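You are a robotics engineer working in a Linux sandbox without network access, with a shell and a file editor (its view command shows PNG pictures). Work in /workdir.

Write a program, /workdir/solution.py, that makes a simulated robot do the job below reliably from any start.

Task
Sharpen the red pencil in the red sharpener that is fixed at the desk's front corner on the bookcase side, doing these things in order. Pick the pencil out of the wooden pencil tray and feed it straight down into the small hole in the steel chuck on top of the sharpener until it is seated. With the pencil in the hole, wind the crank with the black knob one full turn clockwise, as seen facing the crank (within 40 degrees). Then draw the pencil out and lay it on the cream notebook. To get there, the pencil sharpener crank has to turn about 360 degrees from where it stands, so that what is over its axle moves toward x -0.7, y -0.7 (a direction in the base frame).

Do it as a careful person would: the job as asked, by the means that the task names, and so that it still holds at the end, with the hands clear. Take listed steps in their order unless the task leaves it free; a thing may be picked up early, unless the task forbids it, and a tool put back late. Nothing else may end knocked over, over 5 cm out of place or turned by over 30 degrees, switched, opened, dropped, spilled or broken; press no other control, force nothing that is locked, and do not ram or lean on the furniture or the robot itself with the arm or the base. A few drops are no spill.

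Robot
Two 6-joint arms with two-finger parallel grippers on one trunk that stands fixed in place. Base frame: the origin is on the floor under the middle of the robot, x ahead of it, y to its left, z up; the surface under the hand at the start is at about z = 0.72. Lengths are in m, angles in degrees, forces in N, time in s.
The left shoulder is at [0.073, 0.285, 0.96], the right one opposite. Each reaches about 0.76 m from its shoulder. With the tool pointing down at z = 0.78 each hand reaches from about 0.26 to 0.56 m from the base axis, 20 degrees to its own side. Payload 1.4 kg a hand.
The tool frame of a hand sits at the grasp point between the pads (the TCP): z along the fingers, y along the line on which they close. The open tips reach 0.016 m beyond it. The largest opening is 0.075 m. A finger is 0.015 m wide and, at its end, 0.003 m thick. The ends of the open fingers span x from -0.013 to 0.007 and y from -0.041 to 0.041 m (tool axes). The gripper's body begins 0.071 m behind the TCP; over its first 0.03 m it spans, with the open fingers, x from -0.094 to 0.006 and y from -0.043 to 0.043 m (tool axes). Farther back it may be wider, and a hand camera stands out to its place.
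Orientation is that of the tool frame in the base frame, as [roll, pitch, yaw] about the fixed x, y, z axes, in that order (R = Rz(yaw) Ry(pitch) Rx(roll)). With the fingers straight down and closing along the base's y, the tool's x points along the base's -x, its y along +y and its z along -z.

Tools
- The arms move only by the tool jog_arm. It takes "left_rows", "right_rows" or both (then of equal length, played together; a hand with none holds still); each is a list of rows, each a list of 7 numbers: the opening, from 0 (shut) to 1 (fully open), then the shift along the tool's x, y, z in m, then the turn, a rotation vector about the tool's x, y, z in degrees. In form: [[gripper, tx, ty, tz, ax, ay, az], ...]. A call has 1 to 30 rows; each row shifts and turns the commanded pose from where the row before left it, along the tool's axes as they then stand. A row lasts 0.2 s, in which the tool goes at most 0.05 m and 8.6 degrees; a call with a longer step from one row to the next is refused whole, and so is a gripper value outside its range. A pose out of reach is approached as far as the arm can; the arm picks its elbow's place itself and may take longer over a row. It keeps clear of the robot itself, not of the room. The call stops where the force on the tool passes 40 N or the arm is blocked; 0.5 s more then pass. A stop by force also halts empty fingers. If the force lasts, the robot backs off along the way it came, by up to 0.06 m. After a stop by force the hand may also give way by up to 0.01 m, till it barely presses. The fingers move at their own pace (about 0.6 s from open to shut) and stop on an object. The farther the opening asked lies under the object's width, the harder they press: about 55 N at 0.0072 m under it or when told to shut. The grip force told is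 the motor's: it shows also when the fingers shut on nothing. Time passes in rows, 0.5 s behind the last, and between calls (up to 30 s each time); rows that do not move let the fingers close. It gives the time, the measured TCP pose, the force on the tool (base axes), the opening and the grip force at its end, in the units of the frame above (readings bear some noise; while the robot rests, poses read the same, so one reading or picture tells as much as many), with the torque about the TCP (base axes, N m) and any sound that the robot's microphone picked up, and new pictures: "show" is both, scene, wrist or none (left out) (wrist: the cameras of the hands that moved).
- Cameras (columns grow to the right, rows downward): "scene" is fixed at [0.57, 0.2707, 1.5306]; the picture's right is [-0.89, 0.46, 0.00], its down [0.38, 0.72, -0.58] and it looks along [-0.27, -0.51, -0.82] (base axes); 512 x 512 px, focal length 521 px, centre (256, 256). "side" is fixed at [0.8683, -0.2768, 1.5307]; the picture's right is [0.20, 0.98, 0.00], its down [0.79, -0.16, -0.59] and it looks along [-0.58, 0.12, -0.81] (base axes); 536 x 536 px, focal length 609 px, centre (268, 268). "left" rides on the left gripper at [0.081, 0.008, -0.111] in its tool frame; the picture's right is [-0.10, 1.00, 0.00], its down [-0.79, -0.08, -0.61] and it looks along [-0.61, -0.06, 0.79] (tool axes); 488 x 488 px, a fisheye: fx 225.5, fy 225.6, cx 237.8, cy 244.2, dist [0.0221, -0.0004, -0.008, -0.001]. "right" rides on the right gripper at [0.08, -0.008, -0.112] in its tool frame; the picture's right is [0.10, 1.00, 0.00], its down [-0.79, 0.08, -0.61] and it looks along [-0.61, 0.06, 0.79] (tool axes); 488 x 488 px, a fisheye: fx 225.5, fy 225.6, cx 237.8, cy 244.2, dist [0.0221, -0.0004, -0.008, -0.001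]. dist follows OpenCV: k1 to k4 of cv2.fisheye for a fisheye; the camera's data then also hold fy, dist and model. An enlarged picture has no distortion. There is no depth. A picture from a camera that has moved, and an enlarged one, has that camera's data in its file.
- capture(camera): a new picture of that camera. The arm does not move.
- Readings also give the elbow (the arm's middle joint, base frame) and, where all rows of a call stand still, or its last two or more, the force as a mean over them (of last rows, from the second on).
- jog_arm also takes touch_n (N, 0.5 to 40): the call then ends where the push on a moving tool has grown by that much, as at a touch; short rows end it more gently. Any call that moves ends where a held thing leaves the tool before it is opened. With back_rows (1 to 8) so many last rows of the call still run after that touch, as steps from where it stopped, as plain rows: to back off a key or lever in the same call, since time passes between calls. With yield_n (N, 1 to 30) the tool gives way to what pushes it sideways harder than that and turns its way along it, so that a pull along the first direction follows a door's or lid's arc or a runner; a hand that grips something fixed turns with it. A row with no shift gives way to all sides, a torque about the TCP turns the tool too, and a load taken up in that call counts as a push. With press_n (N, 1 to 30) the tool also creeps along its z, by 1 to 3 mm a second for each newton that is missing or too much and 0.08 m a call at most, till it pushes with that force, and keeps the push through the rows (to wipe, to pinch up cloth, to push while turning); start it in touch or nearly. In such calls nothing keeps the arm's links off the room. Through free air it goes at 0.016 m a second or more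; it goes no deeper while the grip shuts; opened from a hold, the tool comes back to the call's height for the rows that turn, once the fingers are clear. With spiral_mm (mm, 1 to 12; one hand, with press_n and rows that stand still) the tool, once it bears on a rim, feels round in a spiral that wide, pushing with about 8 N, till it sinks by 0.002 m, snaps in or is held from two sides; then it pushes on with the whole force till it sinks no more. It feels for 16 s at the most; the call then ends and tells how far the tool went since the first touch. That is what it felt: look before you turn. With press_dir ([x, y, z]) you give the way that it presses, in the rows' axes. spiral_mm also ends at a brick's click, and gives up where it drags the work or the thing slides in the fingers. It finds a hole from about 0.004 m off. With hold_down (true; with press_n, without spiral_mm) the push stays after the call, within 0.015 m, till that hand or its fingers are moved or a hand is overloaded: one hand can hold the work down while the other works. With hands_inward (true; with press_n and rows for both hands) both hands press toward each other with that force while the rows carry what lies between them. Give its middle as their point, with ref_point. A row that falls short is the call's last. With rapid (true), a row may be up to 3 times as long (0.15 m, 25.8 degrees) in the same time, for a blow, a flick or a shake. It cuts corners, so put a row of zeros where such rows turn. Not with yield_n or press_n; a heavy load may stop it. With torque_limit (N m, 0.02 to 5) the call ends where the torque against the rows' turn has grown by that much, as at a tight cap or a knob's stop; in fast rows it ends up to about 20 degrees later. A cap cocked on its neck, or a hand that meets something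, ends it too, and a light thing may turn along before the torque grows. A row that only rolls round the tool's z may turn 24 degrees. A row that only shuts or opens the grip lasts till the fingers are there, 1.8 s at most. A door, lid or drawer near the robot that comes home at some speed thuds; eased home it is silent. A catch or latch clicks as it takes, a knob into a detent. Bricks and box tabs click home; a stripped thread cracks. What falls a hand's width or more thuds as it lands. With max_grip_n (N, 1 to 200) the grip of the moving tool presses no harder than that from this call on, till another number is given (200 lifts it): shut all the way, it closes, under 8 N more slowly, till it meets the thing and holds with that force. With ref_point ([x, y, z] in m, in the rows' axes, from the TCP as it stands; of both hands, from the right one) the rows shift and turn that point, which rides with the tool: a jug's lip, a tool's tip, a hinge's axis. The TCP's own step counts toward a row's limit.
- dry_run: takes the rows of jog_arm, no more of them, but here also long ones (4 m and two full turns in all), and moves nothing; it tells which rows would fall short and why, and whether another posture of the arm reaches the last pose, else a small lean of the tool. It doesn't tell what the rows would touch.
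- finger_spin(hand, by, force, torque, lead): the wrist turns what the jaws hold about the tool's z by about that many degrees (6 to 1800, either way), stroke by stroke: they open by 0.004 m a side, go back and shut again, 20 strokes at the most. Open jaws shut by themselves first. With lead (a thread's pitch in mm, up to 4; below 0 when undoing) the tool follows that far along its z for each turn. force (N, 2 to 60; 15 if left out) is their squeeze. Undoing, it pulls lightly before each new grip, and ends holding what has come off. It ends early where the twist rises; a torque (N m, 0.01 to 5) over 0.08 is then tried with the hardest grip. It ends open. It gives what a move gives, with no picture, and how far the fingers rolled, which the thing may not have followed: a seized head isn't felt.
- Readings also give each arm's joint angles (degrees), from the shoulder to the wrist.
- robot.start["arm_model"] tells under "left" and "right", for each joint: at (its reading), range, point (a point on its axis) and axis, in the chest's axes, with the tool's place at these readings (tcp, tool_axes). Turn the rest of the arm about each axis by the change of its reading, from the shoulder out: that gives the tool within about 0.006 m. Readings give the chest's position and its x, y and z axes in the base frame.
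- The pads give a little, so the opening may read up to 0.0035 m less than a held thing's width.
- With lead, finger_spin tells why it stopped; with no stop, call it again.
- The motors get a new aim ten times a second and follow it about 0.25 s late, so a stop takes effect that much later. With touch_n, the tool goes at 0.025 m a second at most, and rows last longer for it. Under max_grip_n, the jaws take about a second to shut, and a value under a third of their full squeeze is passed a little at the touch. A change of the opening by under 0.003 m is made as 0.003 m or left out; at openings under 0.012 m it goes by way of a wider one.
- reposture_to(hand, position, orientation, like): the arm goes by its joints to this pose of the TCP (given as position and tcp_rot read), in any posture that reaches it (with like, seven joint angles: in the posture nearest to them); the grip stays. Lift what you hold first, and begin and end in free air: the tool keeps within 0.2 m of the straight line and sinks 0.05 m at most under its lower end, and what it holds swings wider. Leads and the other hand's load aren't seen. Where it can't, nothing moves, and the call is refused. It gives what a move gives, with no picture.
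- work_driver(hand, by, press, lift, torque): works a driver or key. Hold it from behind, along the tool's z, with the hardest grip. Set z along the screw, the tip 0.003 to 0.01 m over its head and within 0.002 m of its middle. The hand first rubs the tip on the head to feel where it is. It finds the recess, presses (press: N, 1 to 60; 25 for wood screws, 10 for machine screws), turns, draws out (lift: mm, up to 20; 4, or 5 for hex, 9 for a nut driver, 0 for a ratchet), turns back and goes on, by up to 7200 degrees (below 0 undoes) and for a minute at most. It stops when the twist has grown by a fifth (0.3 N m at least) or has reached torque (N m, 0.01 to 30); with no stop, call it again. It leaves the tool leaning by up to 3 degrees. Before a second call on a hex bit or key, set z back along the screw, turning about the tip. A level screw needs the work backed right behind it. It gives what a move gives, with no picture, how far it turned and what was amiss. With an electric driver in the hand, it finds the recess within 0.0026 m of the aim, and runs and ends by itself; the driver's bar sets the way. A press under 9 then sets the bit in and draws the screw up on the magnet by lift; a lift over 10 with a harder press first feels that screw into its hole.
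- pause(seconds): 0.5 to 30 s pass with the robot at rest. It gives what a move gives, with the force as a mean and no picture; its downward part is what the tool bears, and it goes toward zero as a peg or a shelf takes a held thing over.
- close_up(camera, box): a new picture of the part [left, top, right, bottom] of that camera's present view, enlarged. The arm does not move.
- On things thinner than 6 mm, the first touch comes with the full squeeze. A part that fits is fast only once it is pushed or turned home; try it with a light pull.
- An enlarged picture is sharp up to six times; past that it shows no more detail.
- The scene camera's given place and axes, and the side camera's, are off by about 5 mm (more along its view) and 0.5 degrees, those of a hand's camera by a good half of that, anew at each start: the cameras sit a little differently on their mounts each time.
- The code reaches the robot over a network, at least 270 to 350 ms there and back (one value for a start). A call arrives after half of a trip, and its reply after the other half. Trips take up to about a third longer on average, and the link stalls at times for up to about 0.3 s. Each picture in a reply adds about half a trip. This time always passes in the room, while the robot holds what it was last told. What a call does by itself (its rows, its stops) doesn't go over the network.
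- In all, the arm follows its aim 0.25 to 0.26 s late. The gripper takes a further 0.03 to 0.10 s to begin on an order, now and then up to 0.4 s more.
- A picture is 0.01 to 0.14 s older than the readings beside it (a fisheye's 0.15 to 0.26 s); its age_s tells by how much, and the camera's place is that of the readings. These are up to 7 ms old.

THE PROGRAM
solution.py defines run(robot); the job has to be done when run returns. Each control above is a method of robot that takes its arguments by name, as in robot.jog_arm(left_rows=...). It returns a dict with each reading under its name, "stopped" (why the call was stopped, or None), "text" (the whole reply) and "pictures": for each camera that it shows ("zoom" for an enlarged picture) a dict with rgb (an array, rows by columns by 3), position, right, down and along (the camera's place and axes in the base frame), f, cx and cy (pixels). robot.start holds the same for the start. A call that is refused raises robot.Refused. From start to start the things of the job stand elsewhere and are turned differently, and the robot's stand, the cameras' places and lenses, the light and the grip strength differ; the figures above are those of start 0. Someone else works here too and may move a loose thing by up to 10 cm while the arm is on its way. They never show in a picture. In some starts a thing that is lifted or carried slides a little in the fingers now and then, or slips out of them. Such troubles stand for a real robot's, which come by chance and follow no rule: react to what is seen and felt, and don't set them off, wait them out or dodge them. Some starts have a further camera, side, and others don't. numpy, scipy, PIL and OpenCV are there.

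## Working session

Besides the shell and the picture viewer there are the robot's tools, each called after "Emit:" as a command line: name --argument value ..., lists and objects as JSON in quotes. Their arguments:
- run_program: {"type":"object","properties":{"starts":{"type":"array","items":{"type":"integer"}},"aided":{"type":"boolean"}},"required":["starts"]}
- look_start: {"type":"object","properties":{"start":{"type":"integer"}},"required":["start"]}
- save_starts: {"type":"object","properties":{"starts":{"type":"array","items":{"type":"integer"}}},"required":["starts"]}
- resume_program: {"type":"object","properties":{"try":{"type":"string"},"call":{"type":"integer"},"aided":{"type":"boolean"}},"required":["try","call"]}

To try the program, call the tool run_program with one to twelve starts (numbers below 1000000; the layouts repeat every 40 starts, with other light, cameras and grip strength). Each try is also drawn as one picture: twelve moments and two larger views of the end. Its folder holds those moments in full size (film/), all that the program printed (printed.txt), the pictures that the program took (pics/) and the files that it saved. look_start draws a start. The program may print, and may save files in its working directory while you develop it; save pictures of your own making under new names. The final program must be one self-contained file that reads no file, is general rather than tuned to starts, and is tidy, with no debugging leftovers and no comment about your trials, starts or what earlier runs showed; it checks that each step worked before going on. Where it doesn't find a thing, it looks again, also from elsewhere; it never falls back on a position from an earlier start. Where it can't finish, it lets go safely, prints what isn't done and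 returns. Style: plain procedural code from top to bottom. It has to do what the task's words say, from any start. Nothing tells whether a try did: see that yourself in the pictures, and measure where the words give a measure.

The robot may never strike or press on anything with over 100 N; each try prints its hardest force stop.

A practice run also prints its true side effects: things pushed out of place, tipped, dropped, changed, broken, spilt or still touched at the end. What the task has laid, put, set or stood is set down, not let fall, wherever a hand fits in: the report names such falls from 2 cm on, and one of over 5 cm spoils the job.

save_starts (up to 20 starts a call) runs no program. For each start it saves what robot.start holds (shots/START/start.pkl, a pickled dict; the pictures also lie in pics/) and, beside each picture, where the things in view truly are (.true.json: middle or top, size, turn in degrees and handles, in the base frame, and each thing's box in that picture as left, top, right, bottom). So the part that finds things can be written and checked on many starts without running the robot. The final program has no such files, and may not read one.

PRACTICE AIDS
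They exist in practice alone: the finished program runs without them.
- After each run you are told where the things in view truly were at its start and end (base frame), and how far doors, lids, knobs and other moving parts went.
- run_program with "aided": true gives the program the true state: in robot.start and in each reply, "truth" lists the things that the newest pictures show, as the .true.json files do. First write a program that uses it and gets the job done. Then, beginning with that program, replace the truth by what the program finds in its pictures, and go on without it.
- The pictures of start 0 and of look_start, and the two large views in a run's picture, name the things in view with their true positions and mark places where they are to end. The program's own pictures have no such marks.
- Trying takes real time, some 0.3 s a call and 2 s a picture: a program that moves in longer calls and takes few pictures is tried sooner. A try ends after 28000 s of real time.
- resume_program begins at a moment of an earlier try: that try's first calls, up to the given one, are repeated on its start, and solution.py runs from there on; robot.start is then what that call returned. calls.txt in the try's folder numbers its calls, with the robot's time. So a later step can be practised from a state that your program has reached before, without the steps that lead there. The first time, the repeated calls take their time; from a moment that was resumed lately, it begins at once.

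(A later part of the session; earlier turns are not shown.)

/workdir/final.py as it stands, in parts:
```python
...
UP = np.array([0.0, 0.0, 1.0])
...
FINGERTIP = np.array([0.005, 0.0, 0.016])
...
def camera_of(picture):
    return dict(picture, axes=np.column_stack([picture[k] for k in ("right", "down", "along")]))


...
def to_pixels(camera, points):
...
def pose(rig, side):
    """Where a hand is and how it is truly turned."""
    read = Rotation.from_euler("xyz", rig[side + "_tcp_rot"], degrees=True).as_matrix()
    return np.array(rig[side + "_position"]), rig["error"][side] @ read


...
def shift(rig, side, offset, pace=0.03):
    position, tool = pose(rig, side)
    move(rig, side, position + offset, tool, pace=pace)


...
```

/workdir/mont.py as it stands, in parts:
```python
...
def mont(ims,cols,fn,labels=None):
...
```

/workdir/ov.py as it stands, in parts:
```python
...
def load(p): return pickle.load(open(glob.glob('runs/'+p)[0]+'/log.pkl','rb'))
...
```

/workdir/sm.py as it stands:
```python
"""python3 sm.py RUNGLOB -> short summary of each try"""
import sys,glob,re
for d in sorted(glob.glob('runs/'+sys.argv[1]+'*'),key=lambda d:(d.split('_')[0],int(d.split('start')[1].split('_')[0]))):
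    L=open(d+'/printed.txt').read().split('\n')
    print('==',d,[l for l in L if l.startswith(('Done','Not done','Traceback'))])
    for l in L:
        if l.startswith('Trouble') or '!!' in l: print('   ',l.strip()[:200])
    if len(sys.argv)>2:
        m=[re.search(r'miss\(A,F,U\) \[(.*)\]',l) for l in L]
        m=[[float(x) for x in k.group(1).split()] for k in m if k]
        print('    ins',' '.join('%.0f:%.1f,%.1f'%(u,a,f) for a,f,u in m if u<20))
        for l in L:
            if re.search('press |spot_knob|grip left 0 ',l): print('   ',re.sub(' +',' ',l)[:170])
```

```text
truly, at the start (base frame, m): pencil middle [0.642, -0.271, 0.728], turned -135.0 degrees; sharpener hole top [0.587, 0.035, 0.802], turned -135.0 degrees; pencil sharpener crank middle [0.52, 0.067, 0.786], turned to 0.0 degrees (shut 0.0, open 360.0); stamp book middle [0.54, -0.157, 0.726], turned 129.0 degrees; music box lid middle [0.298, -0.468, 0.796], turned to -0.0 degrees (shut 0.0, open 100.0); alarm clock hour button middle [0.19, -0.552, 0.782], slid to -0.0 (shut 0.0, open 0.002); alarm clock minute button middle [0.162, -0.57, 0.782], slid to -0.0 (shut 0.0, open 0.002); music box crank middle [0.237, -0.427, 0.758], turned to 0.1 degrees (shut 0.0, open 360.0); alarm switch middle [0.128, -0.592, 0.787], slid to 0.0 (shut 0.0, open 0.016); music box middle [0.3, -0.47, 0.755], turned -135.0 degrees; alarm clock middle [0.152, -0.576, 0.75], turned -147.0 degrees; snake plant middle [0.29, -0.686, 0.97], turned 45.0 degrees; coin purse middle [0.343, -0.301, 0.733]; receipt drawer middle [0.196, -0.496, 0.626], slid to 0.0 (shut 0.0, open 0.296); desk calendar middle [0.556, -0.455, 0.785], turned -135.0 degrees; shavings drawer middle [0.575, 0.047, 0.74], slid to 0.0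 (shut 0.0, open 0.051)
truly, at the end (base frame, m): pencil middle [0.629, -0.286, 0.728], turned -49.0 degrees; sharpener hole top [0.587, 0.035, 0.802], turned -135.0 degrees; pencil sharpener crank middle [0.52, 0.067, 0.786], turned to 0.0 degrees (shut 0.0, open 360.0); stamp book middle [0.54, -0.157, 0.726], turned 129.0 degrees; pencil middle [0.647, -0.282, 0.728], turned -155.0 degrees; pencil tray middle [0.635, -0.269, 0.726], turned 44.0 degrees; pencil middle [0.623, -0.254, 0.728], turned -136.0 degrees; desk calendar middle [0.556, -0.455, 0.785], turned -135.0 degrees; guide book middle [0.795, -0.216, 0.815], turned -135.0 degrees; letter drawer middle [0.508, -0.182, 0.624], slid to 0.0 (shut 0.0, open 0.296); guide book middle [0.817, -0.195, 0.815], turned -135.0 degrees; coin purse middle [0.343, -0.301, 0.733]; guide book middle [0.838, -0.173, 0.815], turned -135.0 degrees; music box lid middle [0.298, -0.468, 0.796], turned to -0.0 degrees (shut 0.0, open 100.0); music box middle [0.3, -0.47, 0.755], turned -135.0 degrees; shavings drawer middle [0.575, 0.047, 0.74], slid to 0.0 (shut 0.0, open 0.051)
truly, parts that move: pencil sharpener crank turns from 0 (shut) to 360 (open) degrees: 0 at the start, 0 to 0 on the way, 0 at the end; music box lid turns from 0 (shut) to 100 (open) degrees: -0 at the start, -0 to -0 on the way, -0 at the end; alarm clock hour button slides from 0 (shut) to 2 (open) mm: -0 at the start, -0 to -0 on the way, -0 at the end; alarm clock minute button slides from 0 (shut) to 2 (open) mm: -0 at the start, -0 to -0 on the way, -0 at the end; music box crank turns from 0 (shut) to 360 (open) degrees: 0.1 at the start, 0.1 to 0.1 on the way, 0.1 at the end; alarm switch slides from 0 (shut) to 16 (open) mm: 0 at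 the start, 0 to 0 on the way, 0 at the end; receipt drawer slides from 0 (shut) to 296 (open) mm: 0 at the start, 0 to 0 on the way, 0 at the end; shavings drawer slides from 0 (shut) to 51 (open) mm: 0 at the start, 0 to 0 on the way, 0 at the end

Trouble with feeding the pencil into the sharpener: the right hand missed the pencil.
 154.0  > get_clear
 155.3    grip right 0.398 0.0295 0.1 [1.0, 0.2, 1.8]
 158.0    move right [0.6115,-0.3128,0.7784] err [-2.1  1.1 -1.2] 0.4deg n 4 F [6.0, -0.4, -1.1] w 0.0295 q [ -2  66  49  48  75 -45] 
Not done: feeding the pencil into the sharpener, winding the crank, laying the pencil on the notebook.
.......................................................................................................................................................................................................................................................................................................................................................................................................................................................................................................................................................................................................................................................................................................................................................................................................................................................................................................................................................................................................................................................................................................................................................................................................................................................................................................................................................................................................................................................................................................................................................................................................................................................................................................................................................................................................................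.............................................................................................................................................................................................................................................................................................................................................................

start 18: the program ran to its end; ended at 245 s after 209 calls; force stops 0; side effects: none; picture: runs/018_start18/film.png
truly, at the start (base frame, m): pencil middle [0.536, -0.294, 0.728], turned -135.0 degrees; sharpener hole top [0.516, 0.035, 0.802], turned -135.0 degrees; pencil sharpener crank middle [0.449, 0.067, 0.786], turned to 0.0 degrees (shut 0.0, open 360.0); stamp book middle [0.461, -0.16, 0.726], turned 139.0 degrees; music box lid middle [0.228, -0.468, 0.796], turned to -0.0 degrees (shut 0.0, open 100.0); alarm clock hour button middle [0.119, -0.552, 0.782], slid to -0.0 (shut 0.0, open 0.002); music box middle [0.23, -0.47, 0.755], turned -135.0 degrees; music box crank middle [0.166, -0.427, 0.758], turned to 0.1 degrees (shut 0.0, open 360.0); alarm clock minute button middle [0.091, -0.57, 0.782], slid to -0.0 (shut 0.0, open 0.002); snake plant middle [0.219, -0.686, 0.97], turned 45.0 degrees; alarm switch middle [0.058, -0.592, 0.787], slid to 0.0 (shut 0.0, open 0.016); alarm clock middle [0.081, -0.576, 0.75], turned -147.0 degrees; desk calendar middle [0.45, -0.479, 0.785], turned -135.0 degrees; coin purse middle [0.272, -0.301, 0.733]; receipt drawer middle [0.125, -0.496, 0.626], slid to 0.0 (shut 0.0, open 0.296); shavings drawer middle [0.504, 0.047, 0.74], slid to 0.0 (shut 0.0, open 0.051)
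truly, at the end (base frame, m): pencil middle [0.463, -0.165, 0.736], turned -97.0 degrees; sharpener hole top [0.516, 0.035, 0.802], turned -135.0 degrees; pencil sharpener crank middle [0.449, 0.067, 0.784], turned to 363.6 degrees (shut 0.0, open 360.0); stamp book middle [0.46, -0.16, 0.726], turned 139.0 degrees; shavings drawer middle [0.504, 0.047, 0.74], slid to 0.0 (shut 0.0, open 0.051); pencil middle [0.522, -0.28, 0.728], turned -135.0 degrees; pencil tray middle [0.535, -0.295, 0.726], turned 45.0 degrees; pencil middle [0.551, -0.308, 0.728], turned -135.0 degrees; guide book middle [0.725, -0.216, 0.815], turned -135.0 degrees; letter drawer middle [0.437, -0.182, 0.624], slid to 0.0 (shut 0.0, open 0.296); guide book middle [0.746, -0.195, 0.815], turned -135.0 degrees; guide book middle [0.767, -0.173, 0.815], turned -135.0 degrees; coin purse middle [0.272, -0.301, 0.733]; desk calendar middle [0.45, -0.479, 0.785], turned -135.0 degrees; music box lid middle [0.228, -0.468, 0.796], turned to -0.0 degrees (shut 0.0, open 100.0); music box middle [0.23, -0.47, 0.755], turned -135.0 degrees
truly, parts that move: pencil sharpener crank turns from 0 (shut) to 360 (open) degrees: 0 at the start, -3.2 to 363.6 on the way, 363.6 at the end; music box lid turns from 0 (shut) to 100 (open) degrees: -0 at the start, -0 to -0 on the way, -0 at the end; alarm clock hour button slides from 0 (shut) to 2 (open) mm: -0 at the start, -0 to -0 on the way, -0 at the end; music box crank turns from 0 (shut) to 360 (open) degrees: 0.1 at the start, 0.1 to 0.1 on the way, 0.1 at the end; alarm clock minute button slides from 0 (shut) to 2 (open) mm: -0 at the start, -0 to -0 on the way, -0 at the end; alarm switch slides from 0 (shut) to 16 (open) mm: 0 at the start, 0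 to 0 on the way, 0 at the end; receipt drawer slides from 0 (shut) to 296 (open) mm: 0 at the start, 0 to 0 on the way, 0 at the end; shavings drawer slides from 0 (shut) to 51 (open) mm: 0 at the start, 0 to 0 on the way, 0 at the end
t E [-0.4  1.6  2.9]
 243.7    find_book right ([0.4608,-0.1522,0.732] [0.6561,0.7547,0.]) score 0.93 | 
 243.7  find_red_bar right ([0.4644,-0.1556,0.7275] [-0.1219,-0.9925,0.]) score 0.97 | 
 243.7  trace_shaft right [[0.4558,-0.2261,0.7275],[0.473,-0.0776,0.7275]] score 0.97 | 
 243.7  cone_contrast 0.2483 
 243.7  cone_contrast 0.08903 
Done: the pencil is sharpened and lies on the notebook.
....................................................................................................................................................................................................................................................................................................................................................................................................................................................................................................................................................................................................................................................................................................................................................................................................................................................................................................................................................................................................................................................................................................................................................................................................................................................................................................................................................................................................................................................................................................................................................................................................................................................................................................................................................................................................................................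................................................................................................................................................................................................................................................................................................................................................
```

```bash
cd /workdir && python3 sm.py 018 v | grep -v "press \|grip left\| ins " | cut -c1-210
```

```text
== runs/018_start11 ['Done: the pencil is sharpened and lies on the notebook.']
     103.8 spot_knob (10.32 [0.4324,0.0012,0.7819]) None
     153.2 spot_knob (-171.6 [0.4838,0.0485,0.791]) None
     207.1 spot_knob (13.48 [0.4347,-0.0015,0.7768]) None
== runs/018_start12 ['Done: the pencil is sharpened and lies on the notebook.']
     107.0 spot_knob (4.547 [0.4313,0.076,0.7751]) None
     153.7 spot_knob (-170.1 [0.48,0.1248,0.7834]) None
     197.5 spot_knob (4.875 [0.4312,0.0763,0.7751]) None
== runs/018_start13 ['Done: the pencil is sharpened and lies on the notebook.']
     108.8 spot_knob (9.348 [0.4331,0.0757,0.7745]) None
     159.3 spot_knob (-177.8 [0.479,0.1262,0.7847]) None
     206.5 spot_knob (17.05 [0.4328,0.0761,0.7695]) None
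== runs/018_start14 ['Done: the pencil is sharpened and lies on the notebook.']
     104.3 spot_knob (2.758 [0.4736,0.0359,0.7799]) None
     151.7 spot_knob (-176.4 [0.5214,0.0871,0.7857]) None
     199.9 spot_knob (4.777 [0.4735,0.0341,0.7774]) None
== runs/018_start15 ['Done: the pencil is sharpened and lies on the notebook.']
     105.2 spot_knob (1.111 [0.4709,0.032,0.78]) None
     153.3 spot_knob (-172 [0.519,0.0848,0.7882]) None
     199.2 spot_knob (0.5926 [0.4671,0.038,0.7862]) None
== runs/018_start16 ['Done: the pencil is sharpened and lies on the notebook.']
     106.6 spot_knob (8.304 [0.4335,0.0053,0.778]) None
     154.7 spot_knob (-178.2 [0.4828,0.055,0.7847]) None
     201.4 spot_knob (16.2 [0.4342,0.0059,0.7729]) None
== runs/018_start17 ['Not done: feeding the pencil into the sharpener, winding the crank, laying the pencil on the notebook.']
    38.8    !! stopped in row 4 (right hand): the held thing left the tool; the commanded pose is now the measured one heard: thud
    Trouble with feeding the pencil into the sharpener: the pencil left the right hand.
    Trouble with feeding the pencil into the sharpener: the right hand missed the pencil.
    Trouble with feeding the pencil into the sharpener: the right hand missed the pencil.
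    Trouble with feeding the pencil into the sharpener: the right hand missed the pencil.
    Trouble with feeding the pencil into the sharpener: the right hand missed the pencil.
== runs/018_start18 ['Done: the pencil is sharpened and lies on the notebook.']
     106.3 spot_knob (0.3124 [0.4379,0.065,0.7861]) None
     154.0 spot_knob (-176.9 [0.4864,0.1171,0.7903]) None
     201.3 spot_knob (4.399 [0.4374,0.064,0.783]) None
```

```bash
cd /workdir && awk '$1<70 || /^Trouble/' runs/018_start17/printed.txt | sed 's/  */ /g' | cut -c1-200 | head -70
```

```text
 0.0 find_book None ([0.5327,-0.1553,0.732] [-0.7986,-0.6018,0.]) score 0.93 | 
 0.0 mount_error [-0.0068,0.0012,-0.0008] 
 0.0 mount_error [-0.0038,-0.0005,0.0023] 
 0.0 find_hole scene [0.5803,0.0345,0.842] score 1.29 | 
 0.0 > pick_up
 2.2 grip right 1.0 0.0749 0.0 [0.2, 0.6, 0.1]
 2.2 > locate_pencil
 2.2 find_red_bar scene ([0.6402,-0.2638,0.7275] [-0.7071,-0.7071,0.]) score 0.62 | 
 2.2 trace_shaft scene [[0.5869,-0.319,0.7275],[0.6896,-0.2167,0.7275]] score 0.62 | 
 2.2 cone_contrast 1.153 
 2.2 cone_contrast 0.5469 
 8.2 move right [0.5759,-0.33,0.89] err [ 0.1 -3.2 2.9] 0.7deg n 2 F [-14.1, 1.7, -1.8] w 0.0749 q [ -5 57 40 71 76 -50] 
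 8.2 look right E [-0.2 -0.2 -2.8]
 8.2 find_red_bar right ([0.6509,-0.2622,0.7275] [-0.7071,-0.7071,0.]) score 0.96 | 
 8.2 trace_shaft right [[0.6009,-0.3118,0.7275],[0.7038,-0.2083,0.7275]] score 0.96 | 
 8.2 cone_contrast 1.547 
 8.2 cone_contrast 0.1377 
 11.7 move right [0.6233,-0.2893,0.7891] err [1.5 2.5 3.6] 0.6deg n 1 F [-14.3, -0.4, 1.2] w 0.0176 q [ -1 71 35 56 71 -46] 
 11.7 look right E [-0.2 0.4 -2.4]
 11.7 find_red_bar right ([0.6213,-0.2884,0.7275] [-0.7049,-0.7093,0.]) score 0.99 | 
 11.7 trace_shaft right [[0.5997,-0.3121,0.7275],[0.6599,-0.2513,0.7275]] score 0.99 | 
 18.3 move right [0.6221,-0.2895,0.7621] err [-0.5 -0.4 -0.8] 0.3deg n 5 F [5.1, 0.4, -1.2] w 0.0176 q [ -1 71 42 49 71 -46] 
 18.3 look right E [ 0.1 0.4 -2.2]
 18.3 find_red_bar right ([0.6474,-0.2695,0.7275] [-0.7849,-0.6196,0.]) score 0.99 | 
 18.3 trace_shaft right [[0.6016,-0.3138,0.7275],[0.6628,-0.252,0.7275]] score 0.99 | 
 27.4 move right [0.624,-0.2912,0.7601] err [-0.8 0. -0.6] 0.3deg n 7 F [-7.0, 0.8, -0.1] w 0.0176 q [ -1 72 41 50 71 -46] 
 27.4 look right E [-0.1 0.1 -2.1]
 27.4 find_red_bar right ([0.6213,-0.2911,0.7275] [-0.704,-0.7102,0.]) score 0.98 | 
 27.4 trace_shaft right [[0.6016,-0.3131,0.7275],[0.6621,-0.2519,0.7275]] score 0.98 | 
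 32.3 press right (3 3) {} tcp [0.6294,-0.2909,0.7408] tip [0.6314,-0.2893,0.7242] F [2.1, -0.5, 3.0] held 
 33.6 grip right 0 0.0065 58.1 [0.4, 0.1, 5.6]
 33.6 take_pencil None held ([0.5949,-0.3262,0.7272] [-0.7031,-0.7111,-0.]) in tool ([0.0517,0.0007,-0.011] [0.8957,0.0028,-0.4446]) | 
 37.2 move right [0.6311,-0.29,0.7804] err [ 0.3 -0.8 2.2] 0.2deg n 3 F [7.2, 0.4, -3.4] w 0.0065 q [ -2 71 38 52 71 -46] 
 38.8 !! stopped in row 4 (right hand): the held thing left the tool; the commanded pose is now the measured one heard: thud
Trouble with feeding the pencil into the sharpener: the pencil left the right hand.
 38.8 > get_clear
 40.5 grip right 0.23 0.0169 0.1 [0.0, 0.0, 0.4]
 42.0 move right [0.5924,-0.3014,0.914] err [ -0.4 -1.4 -11.6] 1.2deg n 3 F [1.3, 0.4, -1.6] w 0.0169 q [ -3 54 44 64 71 -47] 
 42.0 > pick_up
 43.4 grip right 1.0 0.0749 0.0 [-3.0, 0.6, -1.8]
 43.4 > locate_pencil
 43.4 find_red_bar scene ([0.6285,-0.2839,0.7275] [-0.7071,-0.7071,0.]) score 0.51 | 
 43.4 trace_shaft scene [[0.5786,-0.337,0.7275],[0.6849,-0.2368,0.7275]] score 0.51 | 
 43.4 cone_contrast 1.215 
 43.4 cone_contrast -0.6495 
 46.8 move right [0.5673,-0.3476,0.89] err [2.6 2. 3.5] 1.2deg n 2 F [7.3, -0.1, 1.0] w 0.0749 q [ -7 53 47 67 73 -50] 
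 46.8 look right E [ 0.1 -0.5 -2.3]
 46.8 find_red_bar right ([0.6404,-0.2821,0.7275] [-0.7071,-0.7071,0.]) score 0.93 | 
 46.8 trace_shaft right [[0.5947,-0.3304,0.7275],[0.7015,-0.228,0.7275]] score 0.93 | 
 46.8 cone_contrast 1.564 
 46.8 cone_contrast -0.4718 
 51.2 move right [0.6176,-0.3084,0.7891] err [-0. 0.1 -0.2] 0.3deg n 2 F [-15.5, 0.8, 1.6] w 0.0169 q [ -3 69 40 54 71 -46] 
 51.2 look right E [-0.2 0.4 -2.6]
 51.2 find_red_bar right ([0.6128,-0.3089,0.7275] [-0.7216,-0.6923,0.]) score 0.98 | 
 51.2 trace_shaft right [[0.5923,-0.3294,0.7275],[0.6534,-0.2702,0.7275]] score 0.98 | 
 57.5 move right [0.6151,-0.3073,0.7621] err [-0.1 -0.4 1. ] 0.2deg n 5 F [9.7, -0.6, -2.6] w 0.0169 q [ -3 68 48 46 71 -47] 
 57.5 look right E [-0.1 0.5 -2.4]
 57.5 find_red_bar right ([0.6138,-0.3099,0.7275] [-0.7185,-0.6956,0.]) score 0.96 | 
 57.5 trace_shaft right [[0.5936,-0.3296,0.7275],[0.6553,-0.2697,0.7275]] score 0.96 | 
 62.4 press right (3 3) {} tcp [0.6254,-0.308,0.7466] tip [0.6277,-0.3064,0.7301] F [-6.0, 0.0, 5.3] held 
 63.7 grip right 0 0.0 43.1 [-6.2, 1.2, 3.9]
Trouble with feeding the pencil into the sharpener: the right hand missed the pencil.
 63.7 > get_clear
 65.0 grip right 0.23 0.0169 0.2 [-2.5, -0.7, 2.4]
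 67.6 move right [0.6135,-0.3198,0.7826] err [-0.8 1.1 -0.3] 0.5deg n 4 F [14.3, -1.7, -1.9] w 0.0169 q [ -4 63 55 43 70 -49] 
 67.6 > pick_up
 69.1 grip right 1.0 0.0749 0.1 [4.6, 0.6, -1.7]
 69.1 > locate_pencil
 69.1 find_red_bar scene ([0.6338,-0.2871,0.7275] [-0.7071,-0.7071,0.]) score 0.62 | 
 69.1 trace_shaft scene [[0.5822,-0.3427,0.7275],[0.6853,-0.24,0.7275]] score 0.62 | 
```

```bash
cd /workdir && python3 ov.py 018_start17 0 75 look trace
```

```text
23
```

View /workdir/v/a.png

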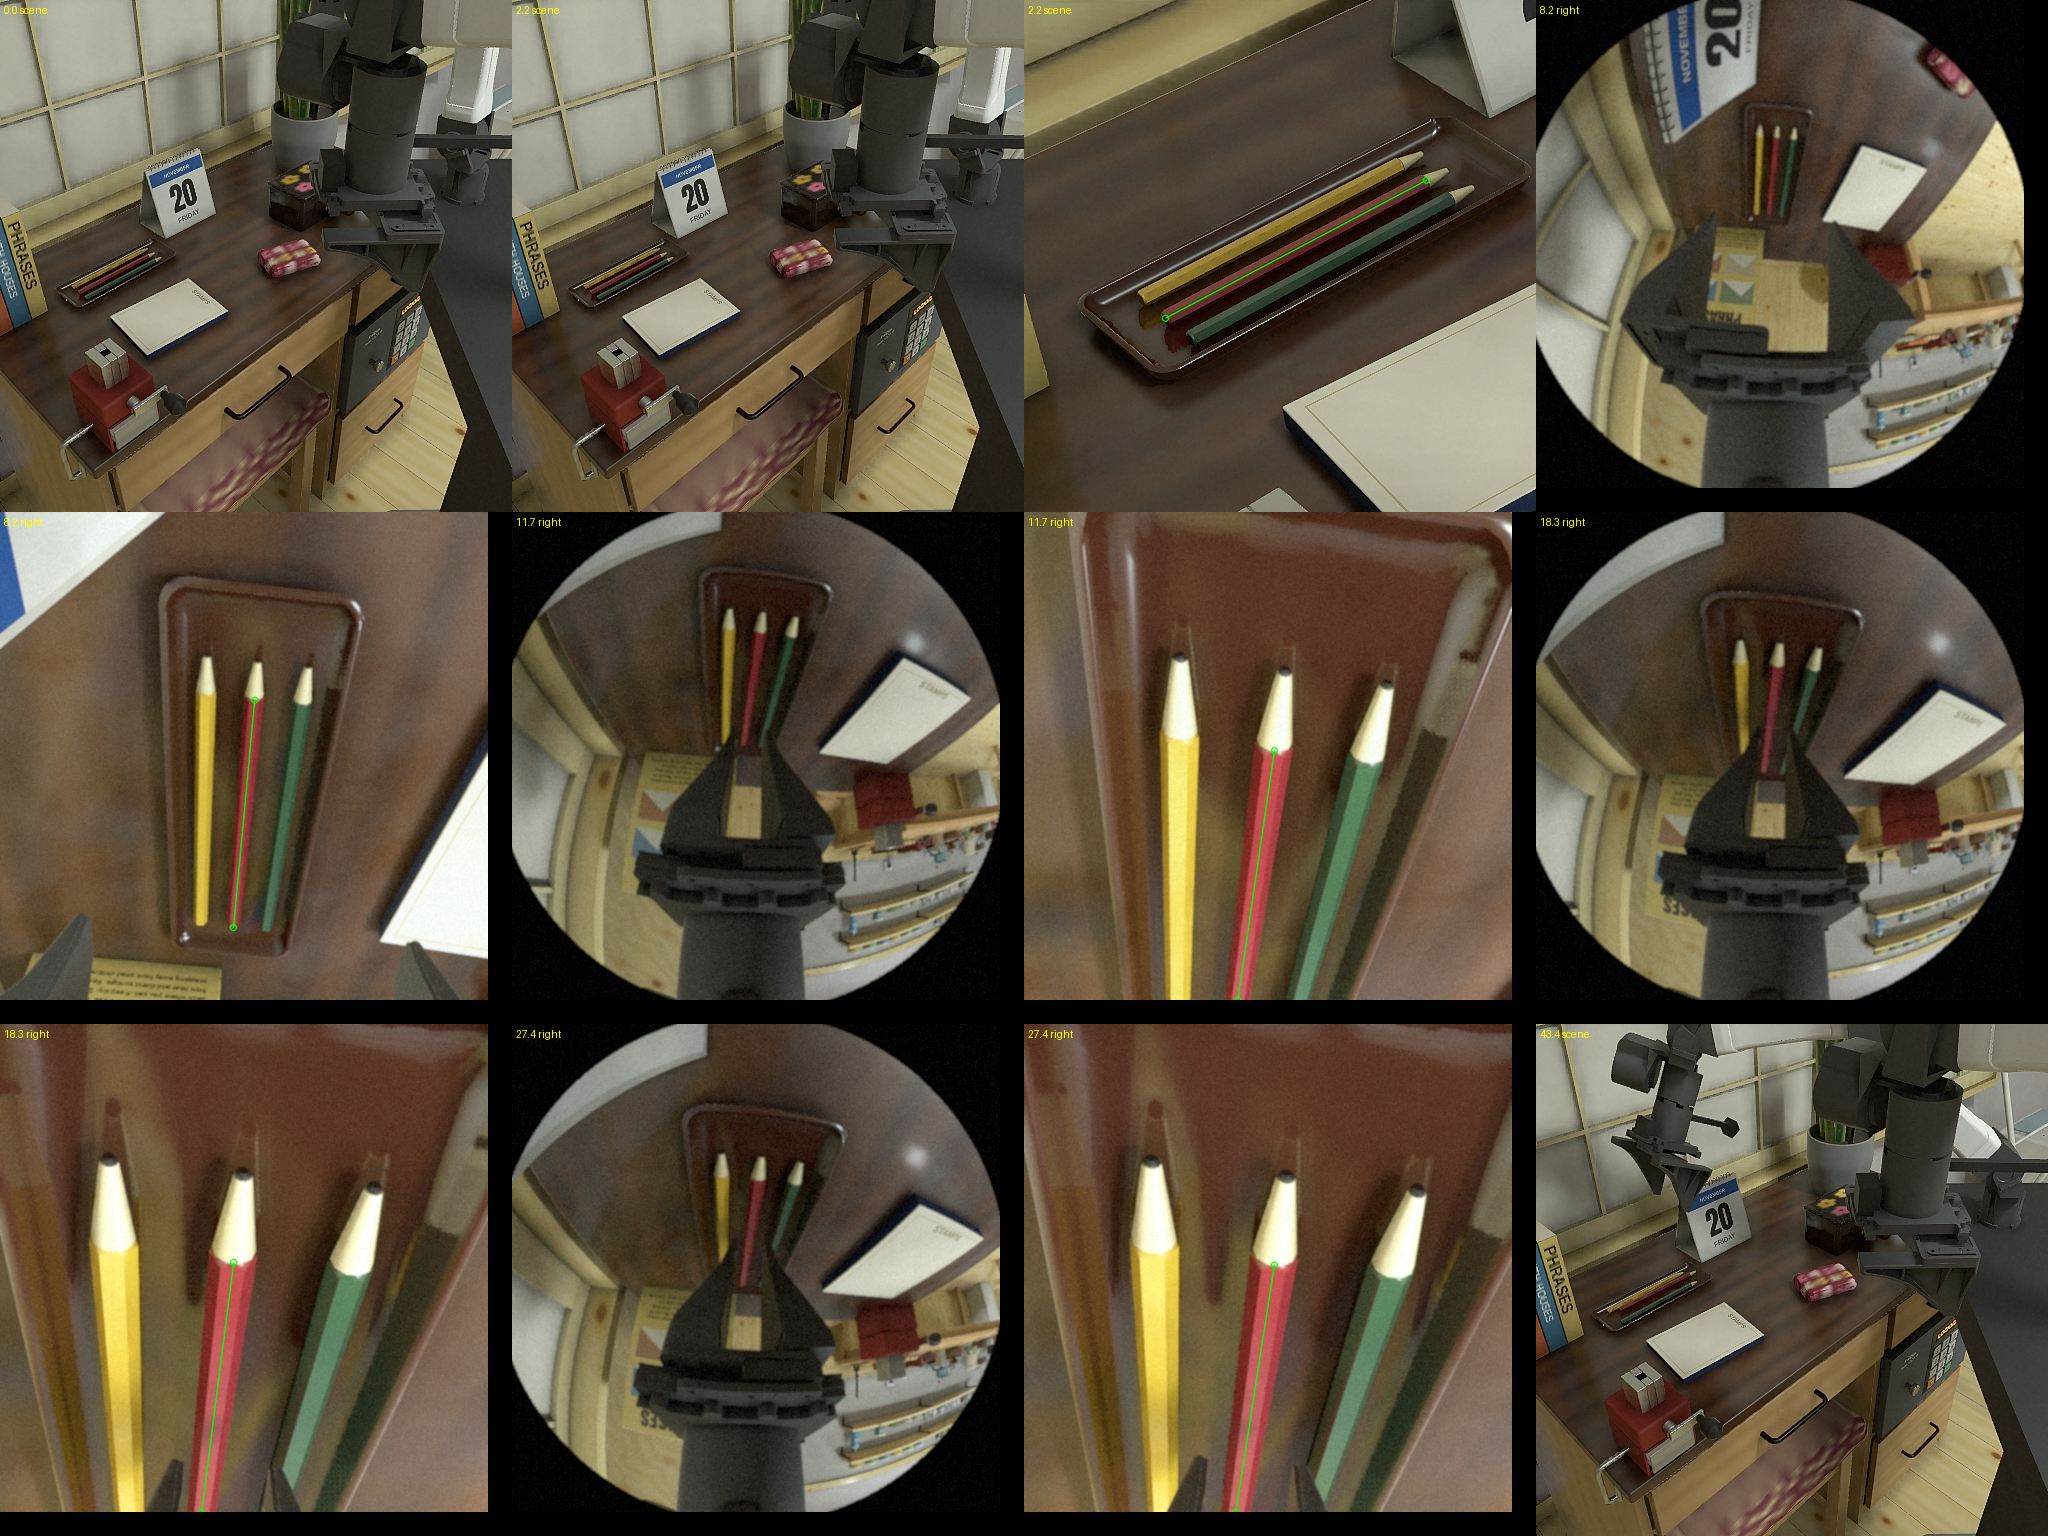

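```bash
cd /workdir && grep -n " 3[0-9]\.[0-9] s" runs/018_start17/calls.txt; cat > x_slip.py <<'EOF'

def run(robot):
    import pickle
    rig = dict(robot.start, robot=robot, holder=None, error={"right": Rotation.from_rotvec([-0.1,0.1,-2.1],degrees=True).as_matrix(), "left": np.eye(3)}, mount={}, opening={"right": 0})
    ims=[]
    def snap():
        r=robot.close_up(camera="right",box=[190,190,290,290]); ims.append(r["pictures"]["zoom"]["rgb"])
        cam=camera_of(robot.capture(camera="scene")["pictures"]["scene"]); p,R=pose(rig,"right"); u,v=to_pixels(cam,p+R@FINGERTIP)
        u=max(u,45); r=robot.close_up(camera="scene",box=[int(u-43),int(v-43),int(u+43),int(v+43)]); ims.append(r["pictures"]["zoom"]["rgb"])
        t=[x for x in r.get("truth",[]) if x["name"]=="pencil"][:1]
        print(rig["time"],np.round(p,4), rig["right_gripper_width"], rig["right_finger_force"], [(x["centre"],x["tilt"],x["foot_top_z"]) for x in t])
    snap()
    for k in range(5):
        try: shift(rig,"right",0.012*(UP-0.3*np.array([1,0,0])),pace=0.005)
        except RuntimeError as e: print(e)
        snap()
    pickle.dump(ims,open("ims.pkl","wb"))
EOF
cat final.py x_slip.py > solution.py
```

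```text
27:27 32.3 s jog_arm
28:28 33.6 s jog_arm
29:29 35.5 s jog_arm
30:30 37.2 s jog_arm
31:31 38.8 s jog_arm
```

Emit:
resume_program --try "018_start17" --call 30 --aided true

```text
start 17: the program ran to its end; ended at 54 s after 23 calls; force stops 0; side effects: pencil is still touched; picture: runs/019_start17/film.png
truly, at the start (base frame, m): pencil middle [0.642, -0.271, 0.728], turned -135.0 degrees; sharpener hole top [0.587, 0.035, 0.802], turned -135.0 degrees; pencil sharpener crank middle [0.52, 0.067, 0.786], turned to 0.0 degrees (shut 0.0, open 360.0); stamp book middle [0.54, -0.157, 0.726], turned 129.0 degrees; music box lid middle [0.298, -0.468, 0.796], turned to -0.0 degrees (shut 0.0, open 100.0); alarm clock hour button middle [0.19, -0.552, 0.782], slid to -0.0 (shut 0.0, open 0.002); alarm clock minute button middle [0.162, -0.57, 0.782], slid to -0.0 (shut 0.0, open 0.002); music box crank middle [0.237, -0.427, 0.758], turned to 0.1 degrees (shut 0.0, open 360.0); alarm switch middle [0.128, -0.592, 0.787], slid to 0.0 (shut 0.0, open 0.016); music box middle [0.3, -0.47, 0.755], turned -135.0 degrees; alarm clock middle [0.152, -0.576, 0.75], turned -147.0 degrees; snake plant middle [0.29, -0.686, 0.97], turned 45.0 degrees; coin purse middle [0.343, -0.301, 0.733]; receipt drawer middle [0.196, -0.496, 0.626], slid to 0.0 (shut 0.0, open 0.296); desk calendar middle [0.556, -0.455, 0.785], turned -135.0 degrees; shavings drawer middle [0.575, 0.047, 0.74], slid to 0.0 (shut 0.0, open 0.051)
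truly, at the end (base frame, m): pencil middle [0.632, -0.274, 0.823], turned 161.0 degrees; sharpener hole top [0.587, 0.035, 0.802], turned -135.0 degrees; pencil sharpener crank middle [0.52, 0.067, 0.786], turned to 0.0 degrees (shut 0.0, open 360.0); stamp book middle [0.54, -0.157, 0.726], turned 129.0 degrees; pencil middle [0.628, -0.256, 0.728], turned -135.0 degrees; pencil middle [0.657, -0.285, 0.728], turned -135.0 degrees; pencil tray middle [0.641, -0.272, 0.726], turned 45.0 degrees; desk calendar middle [0.556, -0.455, 0.785], turned -135.0 degrees; guide book middle [0.795, -0.216, 0.815], turned -135.0 degrees; guide book middle [0.817, -0.195, 0.815], turned -135.0 degrees; guide book middle [0.838, -0.173, 0.815], turned -135.0 degrees; letter drawer middle [0.508, -0.182, 0.624], slid to 0.0 (shut 0.0, open 0.296); coin purse middle [0.343, -0.301, 0.733]; shavings drawer middle [0.575, 0.047, 0.74], slid to 0.0 (shut 0.0, open 0.051); music box lid middle [0.298, -0.468, 0.796], turned to -0.0 degrees (shut 0.0, open 100.0); music box middle [0.3, -0.47, 0.755], turned -135.0 degrees
truly, parts that move: pencil sharpener crank turns from 0 (shut) to 360 (open) degrees: 0 at the start, 0 to 0 on the way, 0 at the end; music box lid turns from 0 (shut) to 100 (open) degrees: -0 at the start, -0 to -0 on the way, -0 at the end; alarm clock hour button slides from 0 (shut) to 2 (open) mm: -0 at the start, -0 to -0 on the way, -0 at the end; alarm clock minute button slides from 0 (shut) to 2 (open) mm: -0 at the start, -0 to -0 on the way, -0 at the end; music box crank turns from 0 (shut) to 360 (open) degrees: 0.1 at the start, 0.1 to 0.1 on the way, 0.1 at the end; alarm switch slides from 0 (shut) to 16 (open) mm: 0 at the start, 0 to 0 on the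 way, 0 at the end; receipt drawer slides from 0 (shut) to 296 (open) mm: 0 at the start, 0 to 0 on the way, 0 at the end; shavings drawer slides from 0 (shut) to 51 (open) mm: 0 at the start, 0 to 0 on the way, 0 at the end
37.2 [ 0.6316 -0.2908  0.7829] 0.0065 56.9 [([0.646, -0.274, 0.769], 89, [0.763, 0.774])]
40.2 [ 0.63   -0.2907  0.7965] 0.0079 0.1 [([0.644, -0.274, 0.774], 103, [0.752, 0.796])]
43.2 [ 0.6269 -0.29    0.8087] 0.0054 57.4 [([0.642, -0.274, 0.786], 103, [0.764, 0.808])]
46.3 [ 0.6248 -0.2904  0.8203] 0.0054 57.1 [([0.639, -0.274, 0.797], 102, [0.776, 0.819])]
49.4 [ 0.6201 -0.2899  0.8315] 0.0054 56.8 [([0.635, -0.274, 0.808], 103, [0.786, 0.83])]
52.3 [ 0.6168 -0.2902  0.8456] 0.0054 57.1 [([0.632, -0.274, 0.823], 102, [0.801, 0.844])]
```

```bash
cd /workdir && python3 -c "
import pickle,mont,numpy as np,cv2,glob
I=pickle.load(open(sorted(glob.glob('runs/*_start17/ims.pkl'))[-1],'rb'))
I=I[0::2][:4]+I[1::2][:4]
mont.mont([cv2.resize((255*(i/255.)**0.6).astype(np.uint8),(360,360),interpolation=cv2.INTER_AREA) for i in I],4,'v/a.png')"
```

```text
(no output)
```

View /workdir/v/a.png

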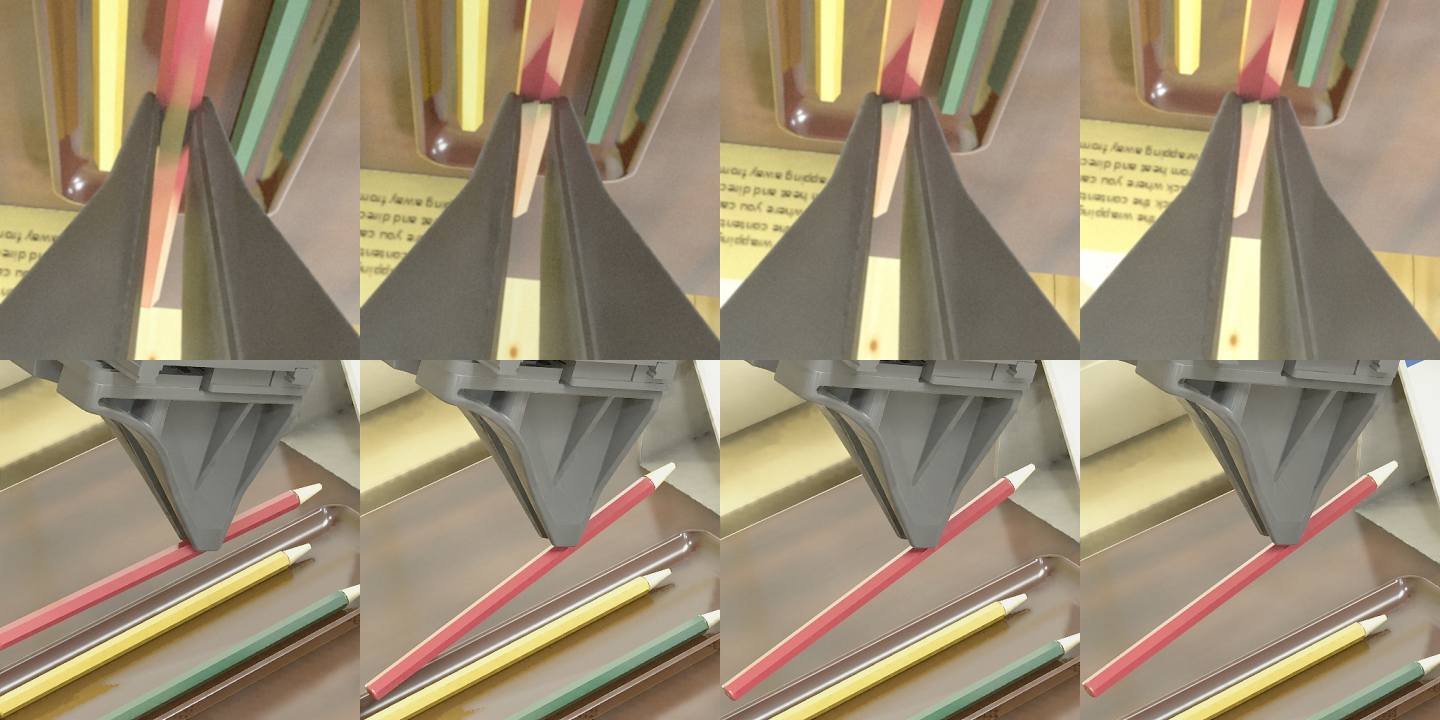

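```bash
cd /workdir && awk '$1>197 || ($1>17 && $1<60)' runs/018_start12/printed.txt | grep -v "find_red\|trace_sh\|cone_c\|look " | sed 's/  */ /g' | cut -c1-200 | head -60; ls runs/018_start12/film
```

```text
 21.8 move right [0.547,-0.298,0.7622] err [-2.5 -0.3 -1.7] 0.5deg n 10 F [0.5, -0.1, -1.8] w 0.0173 q [ -2 51 82 30 73 -45] 
 26.5 press right (3 3) {} tcp [0.5531,-0.2982,0.7437] tip [0.554,-0.2976,0.727] F [-1.1, -0.8, 4.6] held 
 27.7 grip right 0 0.0065 55.3 [-0.5, -0.7, 4.5]
 27.7 take_pencil None held ([0.5184,-0.3327,0.73] [-0.7119,-0.7023,0.]) in tool ([0.0519,0.0002,-0.005] [0.9331,0.0024,-0.3596]) | 
 30.9 move right [0.5541,-0.2973,0.784] err [-1.2 -1. -0.9] 0.1deg n 3 F [1.4, 0.5, -4.0] w 0.0065 q [ -2 49 81 32 73 -45] 
 32.5 move right [0.5238,-0.2992,0.88] err [2.1 1.3 0.8] 0.4deg n 1 F [5.8, -0.1, -0.3] w 0.0065 q [ -2 35 82 45 73 -45] 
 32.5 > hand_over
 35.6 move right [0.4216,-0.1384,0.934] err [-0.1 0.2 3.6] 0.4deg n 2 F [4.0, 1.4, 1.2] w 0.0065 q [ 23 15 98 43 82 -22] 
 39.2 move left [0.4519,-0.0093,0.9086] err [ 2.1 -1.9 5.2] 1.0deg n 1 F [-0.5, 0.3, -0.3] w 0.053 q [ 21 35 110 -18 42 77] 
 42.6 move left [0.458,-0.0364,0.9573] err [-0.5 1. -3.1] 0.7deg n 2 F [-2.9, 1.2, -1.5] w 0.053 q [23 35 99 -6 38 79] 
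 42.6 cross_sightings ([0.4001,-0.1667,0.9206] [0.5039,-0.0647,0.9074] [-0.7101,-0.6983,0.0901]) 
 46.7 move left [0.474,-0.0941,0.9112] err [ 0.8 -1.5 -0.5] 0.4deg n 2 F [-6.4, 3.3, 2.1] w 0.053 q [ 28 50 90 -19 39 91] 
 48.1 grip left 0 0.0058 55.2 [-4.3, 1.6, 0.7]
 48.1 take_pencil None held ([0.3902,-0.1765,0.9219] [-0.7101,-0.6983,0.0901]) in tool ([0.1026,-0.0009,0.0571] [0.8637,-0.003,0.5039]) | 
 49.2 grip right 0.4 0.0296 0.0 [2.0, 0.6, 1.7]
 51.1 move right [0.4007,-0.1552,1.0022] err [-1.8 2.8 -6.6] 1.2deg n 3 F [-1.5, 1.1, -1.9] w 0.0296 q [ 22 9 91 57 82 -22] 
 51.1 > insert
 54.7 move left [0.519,0.0346,1.0194] err [ 1.4 -2.2 -5.5] 1.3deg n 1 F [6.8, -3.5, 1.0] w 0.0058 q [24 23 84 22 70 -7] 
 56.5 move right [0.4688,-0.0475,0.993] err [-2.1 -3.8 6.3] 0.7deg n 1 F [-5.2, -2.0, -1.3] w 0.0751 q [ 25 18 87 35 66 -27] 
 56.5 find_hole right [0.5185,0.0539,0.842] score 1.55 | 
 58.4 move left [0.5205,0.0526,1.0044] err [-0.8 1.5 -1.3] 0.6deg n 1 F [5.1, -3.1, 0.7] w 0.0058 q [22 21 89 19 68 -9] 
 58.4 find_hole right [0.5185,0.0535,0.842] score 1.49 | 
 58.4 find_hole left [0.5153,0.0499,0.842] score 1.20 | 
 58.4 cross_sightings ([-0.0033,0.0156,0.0675] [-0.0032,0.0137,0.154] [-0.0014,0.0212,-0.9998]) 
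 58.4 aim_pencil None held ([0.512,0.0657,0.8955] [-0.0014,0.0212,-0.9998]) in tool ([0.098,0.002,0.0464] [0.8509,0.008,0.5252]) | 
 197.5 move left [0.379,0.1349,0.856] err [ 2.9 -0.8 3.7] 0.4deg n 1 F [4.0, 0.2, -2.1] w 0.0751 q [ 16 4 150 -29 62 -11] 
 197.5 find_knob left [0.4257,0.0826,0.777] score 0.98 | 
 197.5 spot_knob (4.875 [0.4312,0.0763,0.7751]) None
 199.6 move right [0.4708,-0.0303,0.993] err [-1. 0.7 0.3] 0.3deg n 1 F [-4.4, -2.3, -2.0] w 0.0751 q [ 28 21 85 34 67 -25] 
 199.6 find_hole right [0.5197,0.0514,0.842] score 0.48 | 
 199.6 pencil_stands True 
 199.6 > draw_out
 204.1 move right [0.5128,-0.0263,0.9072] err [-0.7 -0.3 -1.9] 0.2deg n 2 F [0.9, 0.8, 0.0] w 0.0449 q [ 24 35 129 -72 68 0] 
 207.2 move right [0.4775,0.0091,0.9072] err [ 1.1 -0.9 -0.3] 0.3deg n 2 F [1.8, 1.2, -3.3] w 0.0449 q [ 32 33 132 -73 76 -2] 
 207.2 cross_sightings ([0.5168,0.0477,0.8606] [0.5171,0.0452,0.9864] [-0.0024,0.02,-0.9998]) 
 210.9 move right [0.5134,0.043,0.921] err [-1. 0.3 -0.7] 0.4deg n 2 F [-3.2, -3.5, 1.6] w 0.0449 q [ 34 37 119 -64 77 -2] 
 212.3 grip right 0 0.0054 54.6 [-2.5, -2.1, 1.8]
 212.3 take_pencil None held ([0.5167,0.0485,0.8206] [-0.0024,0.02,-0.9998]) in tool ([0.0993,0.0014,0.0147] [0.995,0.0209,0.0978]) | 
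 214.1 move right [0.513,0.0436,0.9408] err [ 0.2 0.2 -13.1] 1.2deg n 2 F [4.1, 0.8, -4.7] w 0.0054 q [ 34 35 119 -60 77 -2] 
 216.3 move right [0.513,0.0436,0.9608] err [ 0.6 -0.3 -1.8] 0.6deg n 1 F [0.1, 0.3, -3.7] w 0.0054 q [ 33 30 118 -56 77 -1] 
 218.5 move right [0.513,0.0436,0.9908] err [-0.7 -0.4 0.2] 0.2deg n 1 F [-0.4, -0.3, -3.4] w 0.0054 q [ 34 26 116 -50 77 -1] 
 218.5 > locate_book
 221.9 move right [0.4835,-0.168,0.89] err [-0.3 5.3 10. ] 1.7deg n 1 F [-9.1, -2.8, -2.8] w 0.0054 q [ 20 47 57 72 89 -26] 
 221.9 find_book right ([0.4694,-0.1821,0.732] [-0.7547,-0.6561,0.]) score 0.88 | 
 221.9 > put_down
 224.0 move right [0.4758,-0.1613,0.87] err [ 2.7 -2.2 0.7] 0.7deg n 1 F [-8.7, -4.6, -0.6] w 0.0054 q [ 23 51 58 74 92 -49] 
 225.6 move right [0.4758,-0.1613,0.7659] err [ 2.2 -0.7 2.1] 0.3deg n 1 F [-1.4, -1.3, 1.5] w 0.0054 q [ 23 57 70 55 92 -50] 
 230.4 press right (2 4) {} tcp [0.4795,-0.1629,0.7451] tip [0.4777,-0.1692,0.7297] F [-2.9, -0.5, 4.8] held ([0.448,-0.2581,0.7403] [-0.3218,-0.9468,0.0004])
 232.4 grip right 0.3 0.0224 0.1 [-2.7, -1.1, -0.7]
 235.6 move right [0.4788,-0.1635,0.7865] err [ 0.5 0.7 -1.9] 0.6deg n 3 F [-0.4, -1.8, -1.9] w 0.0224 q [ 23 56 67 59 92 -50] 
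 237.2 move right [0.4513,-0.1687,0.88] err [ 1.9 -0.8 1.9] 0.8deg n 1 F [4.3, 1.0, -1.4] w 0.0224 q [ 24 42 70 69 92 -50] 
 237.2 > locate_book
 239.0 move right [0.4835,-0.168,0.89] err [-0.2 2.3 9.9] 1.2deg n 1 F [-8.1, -2.7, -1.9] w 0.0748 q [ 19 49 52 76 88 -27] 
 239.0 find_book right ([0.4673,-0.18,0.732] [-0.7071,-0.7071,0.]) score 0.93 | 
Done: the pencil is sharpened and lies on the notebook.
00_0s.png
01_8s.png
02_26s.png
03_46s.png
04_62s.png
05_78s.png
06_103s.png
07_125s.png
08_148s.png
09_176s.png
10_206s.png
11_241s.png
```

```bash
cd /workdir && python3 ov.py 018_start12 200 260 look
```

```text
4
```

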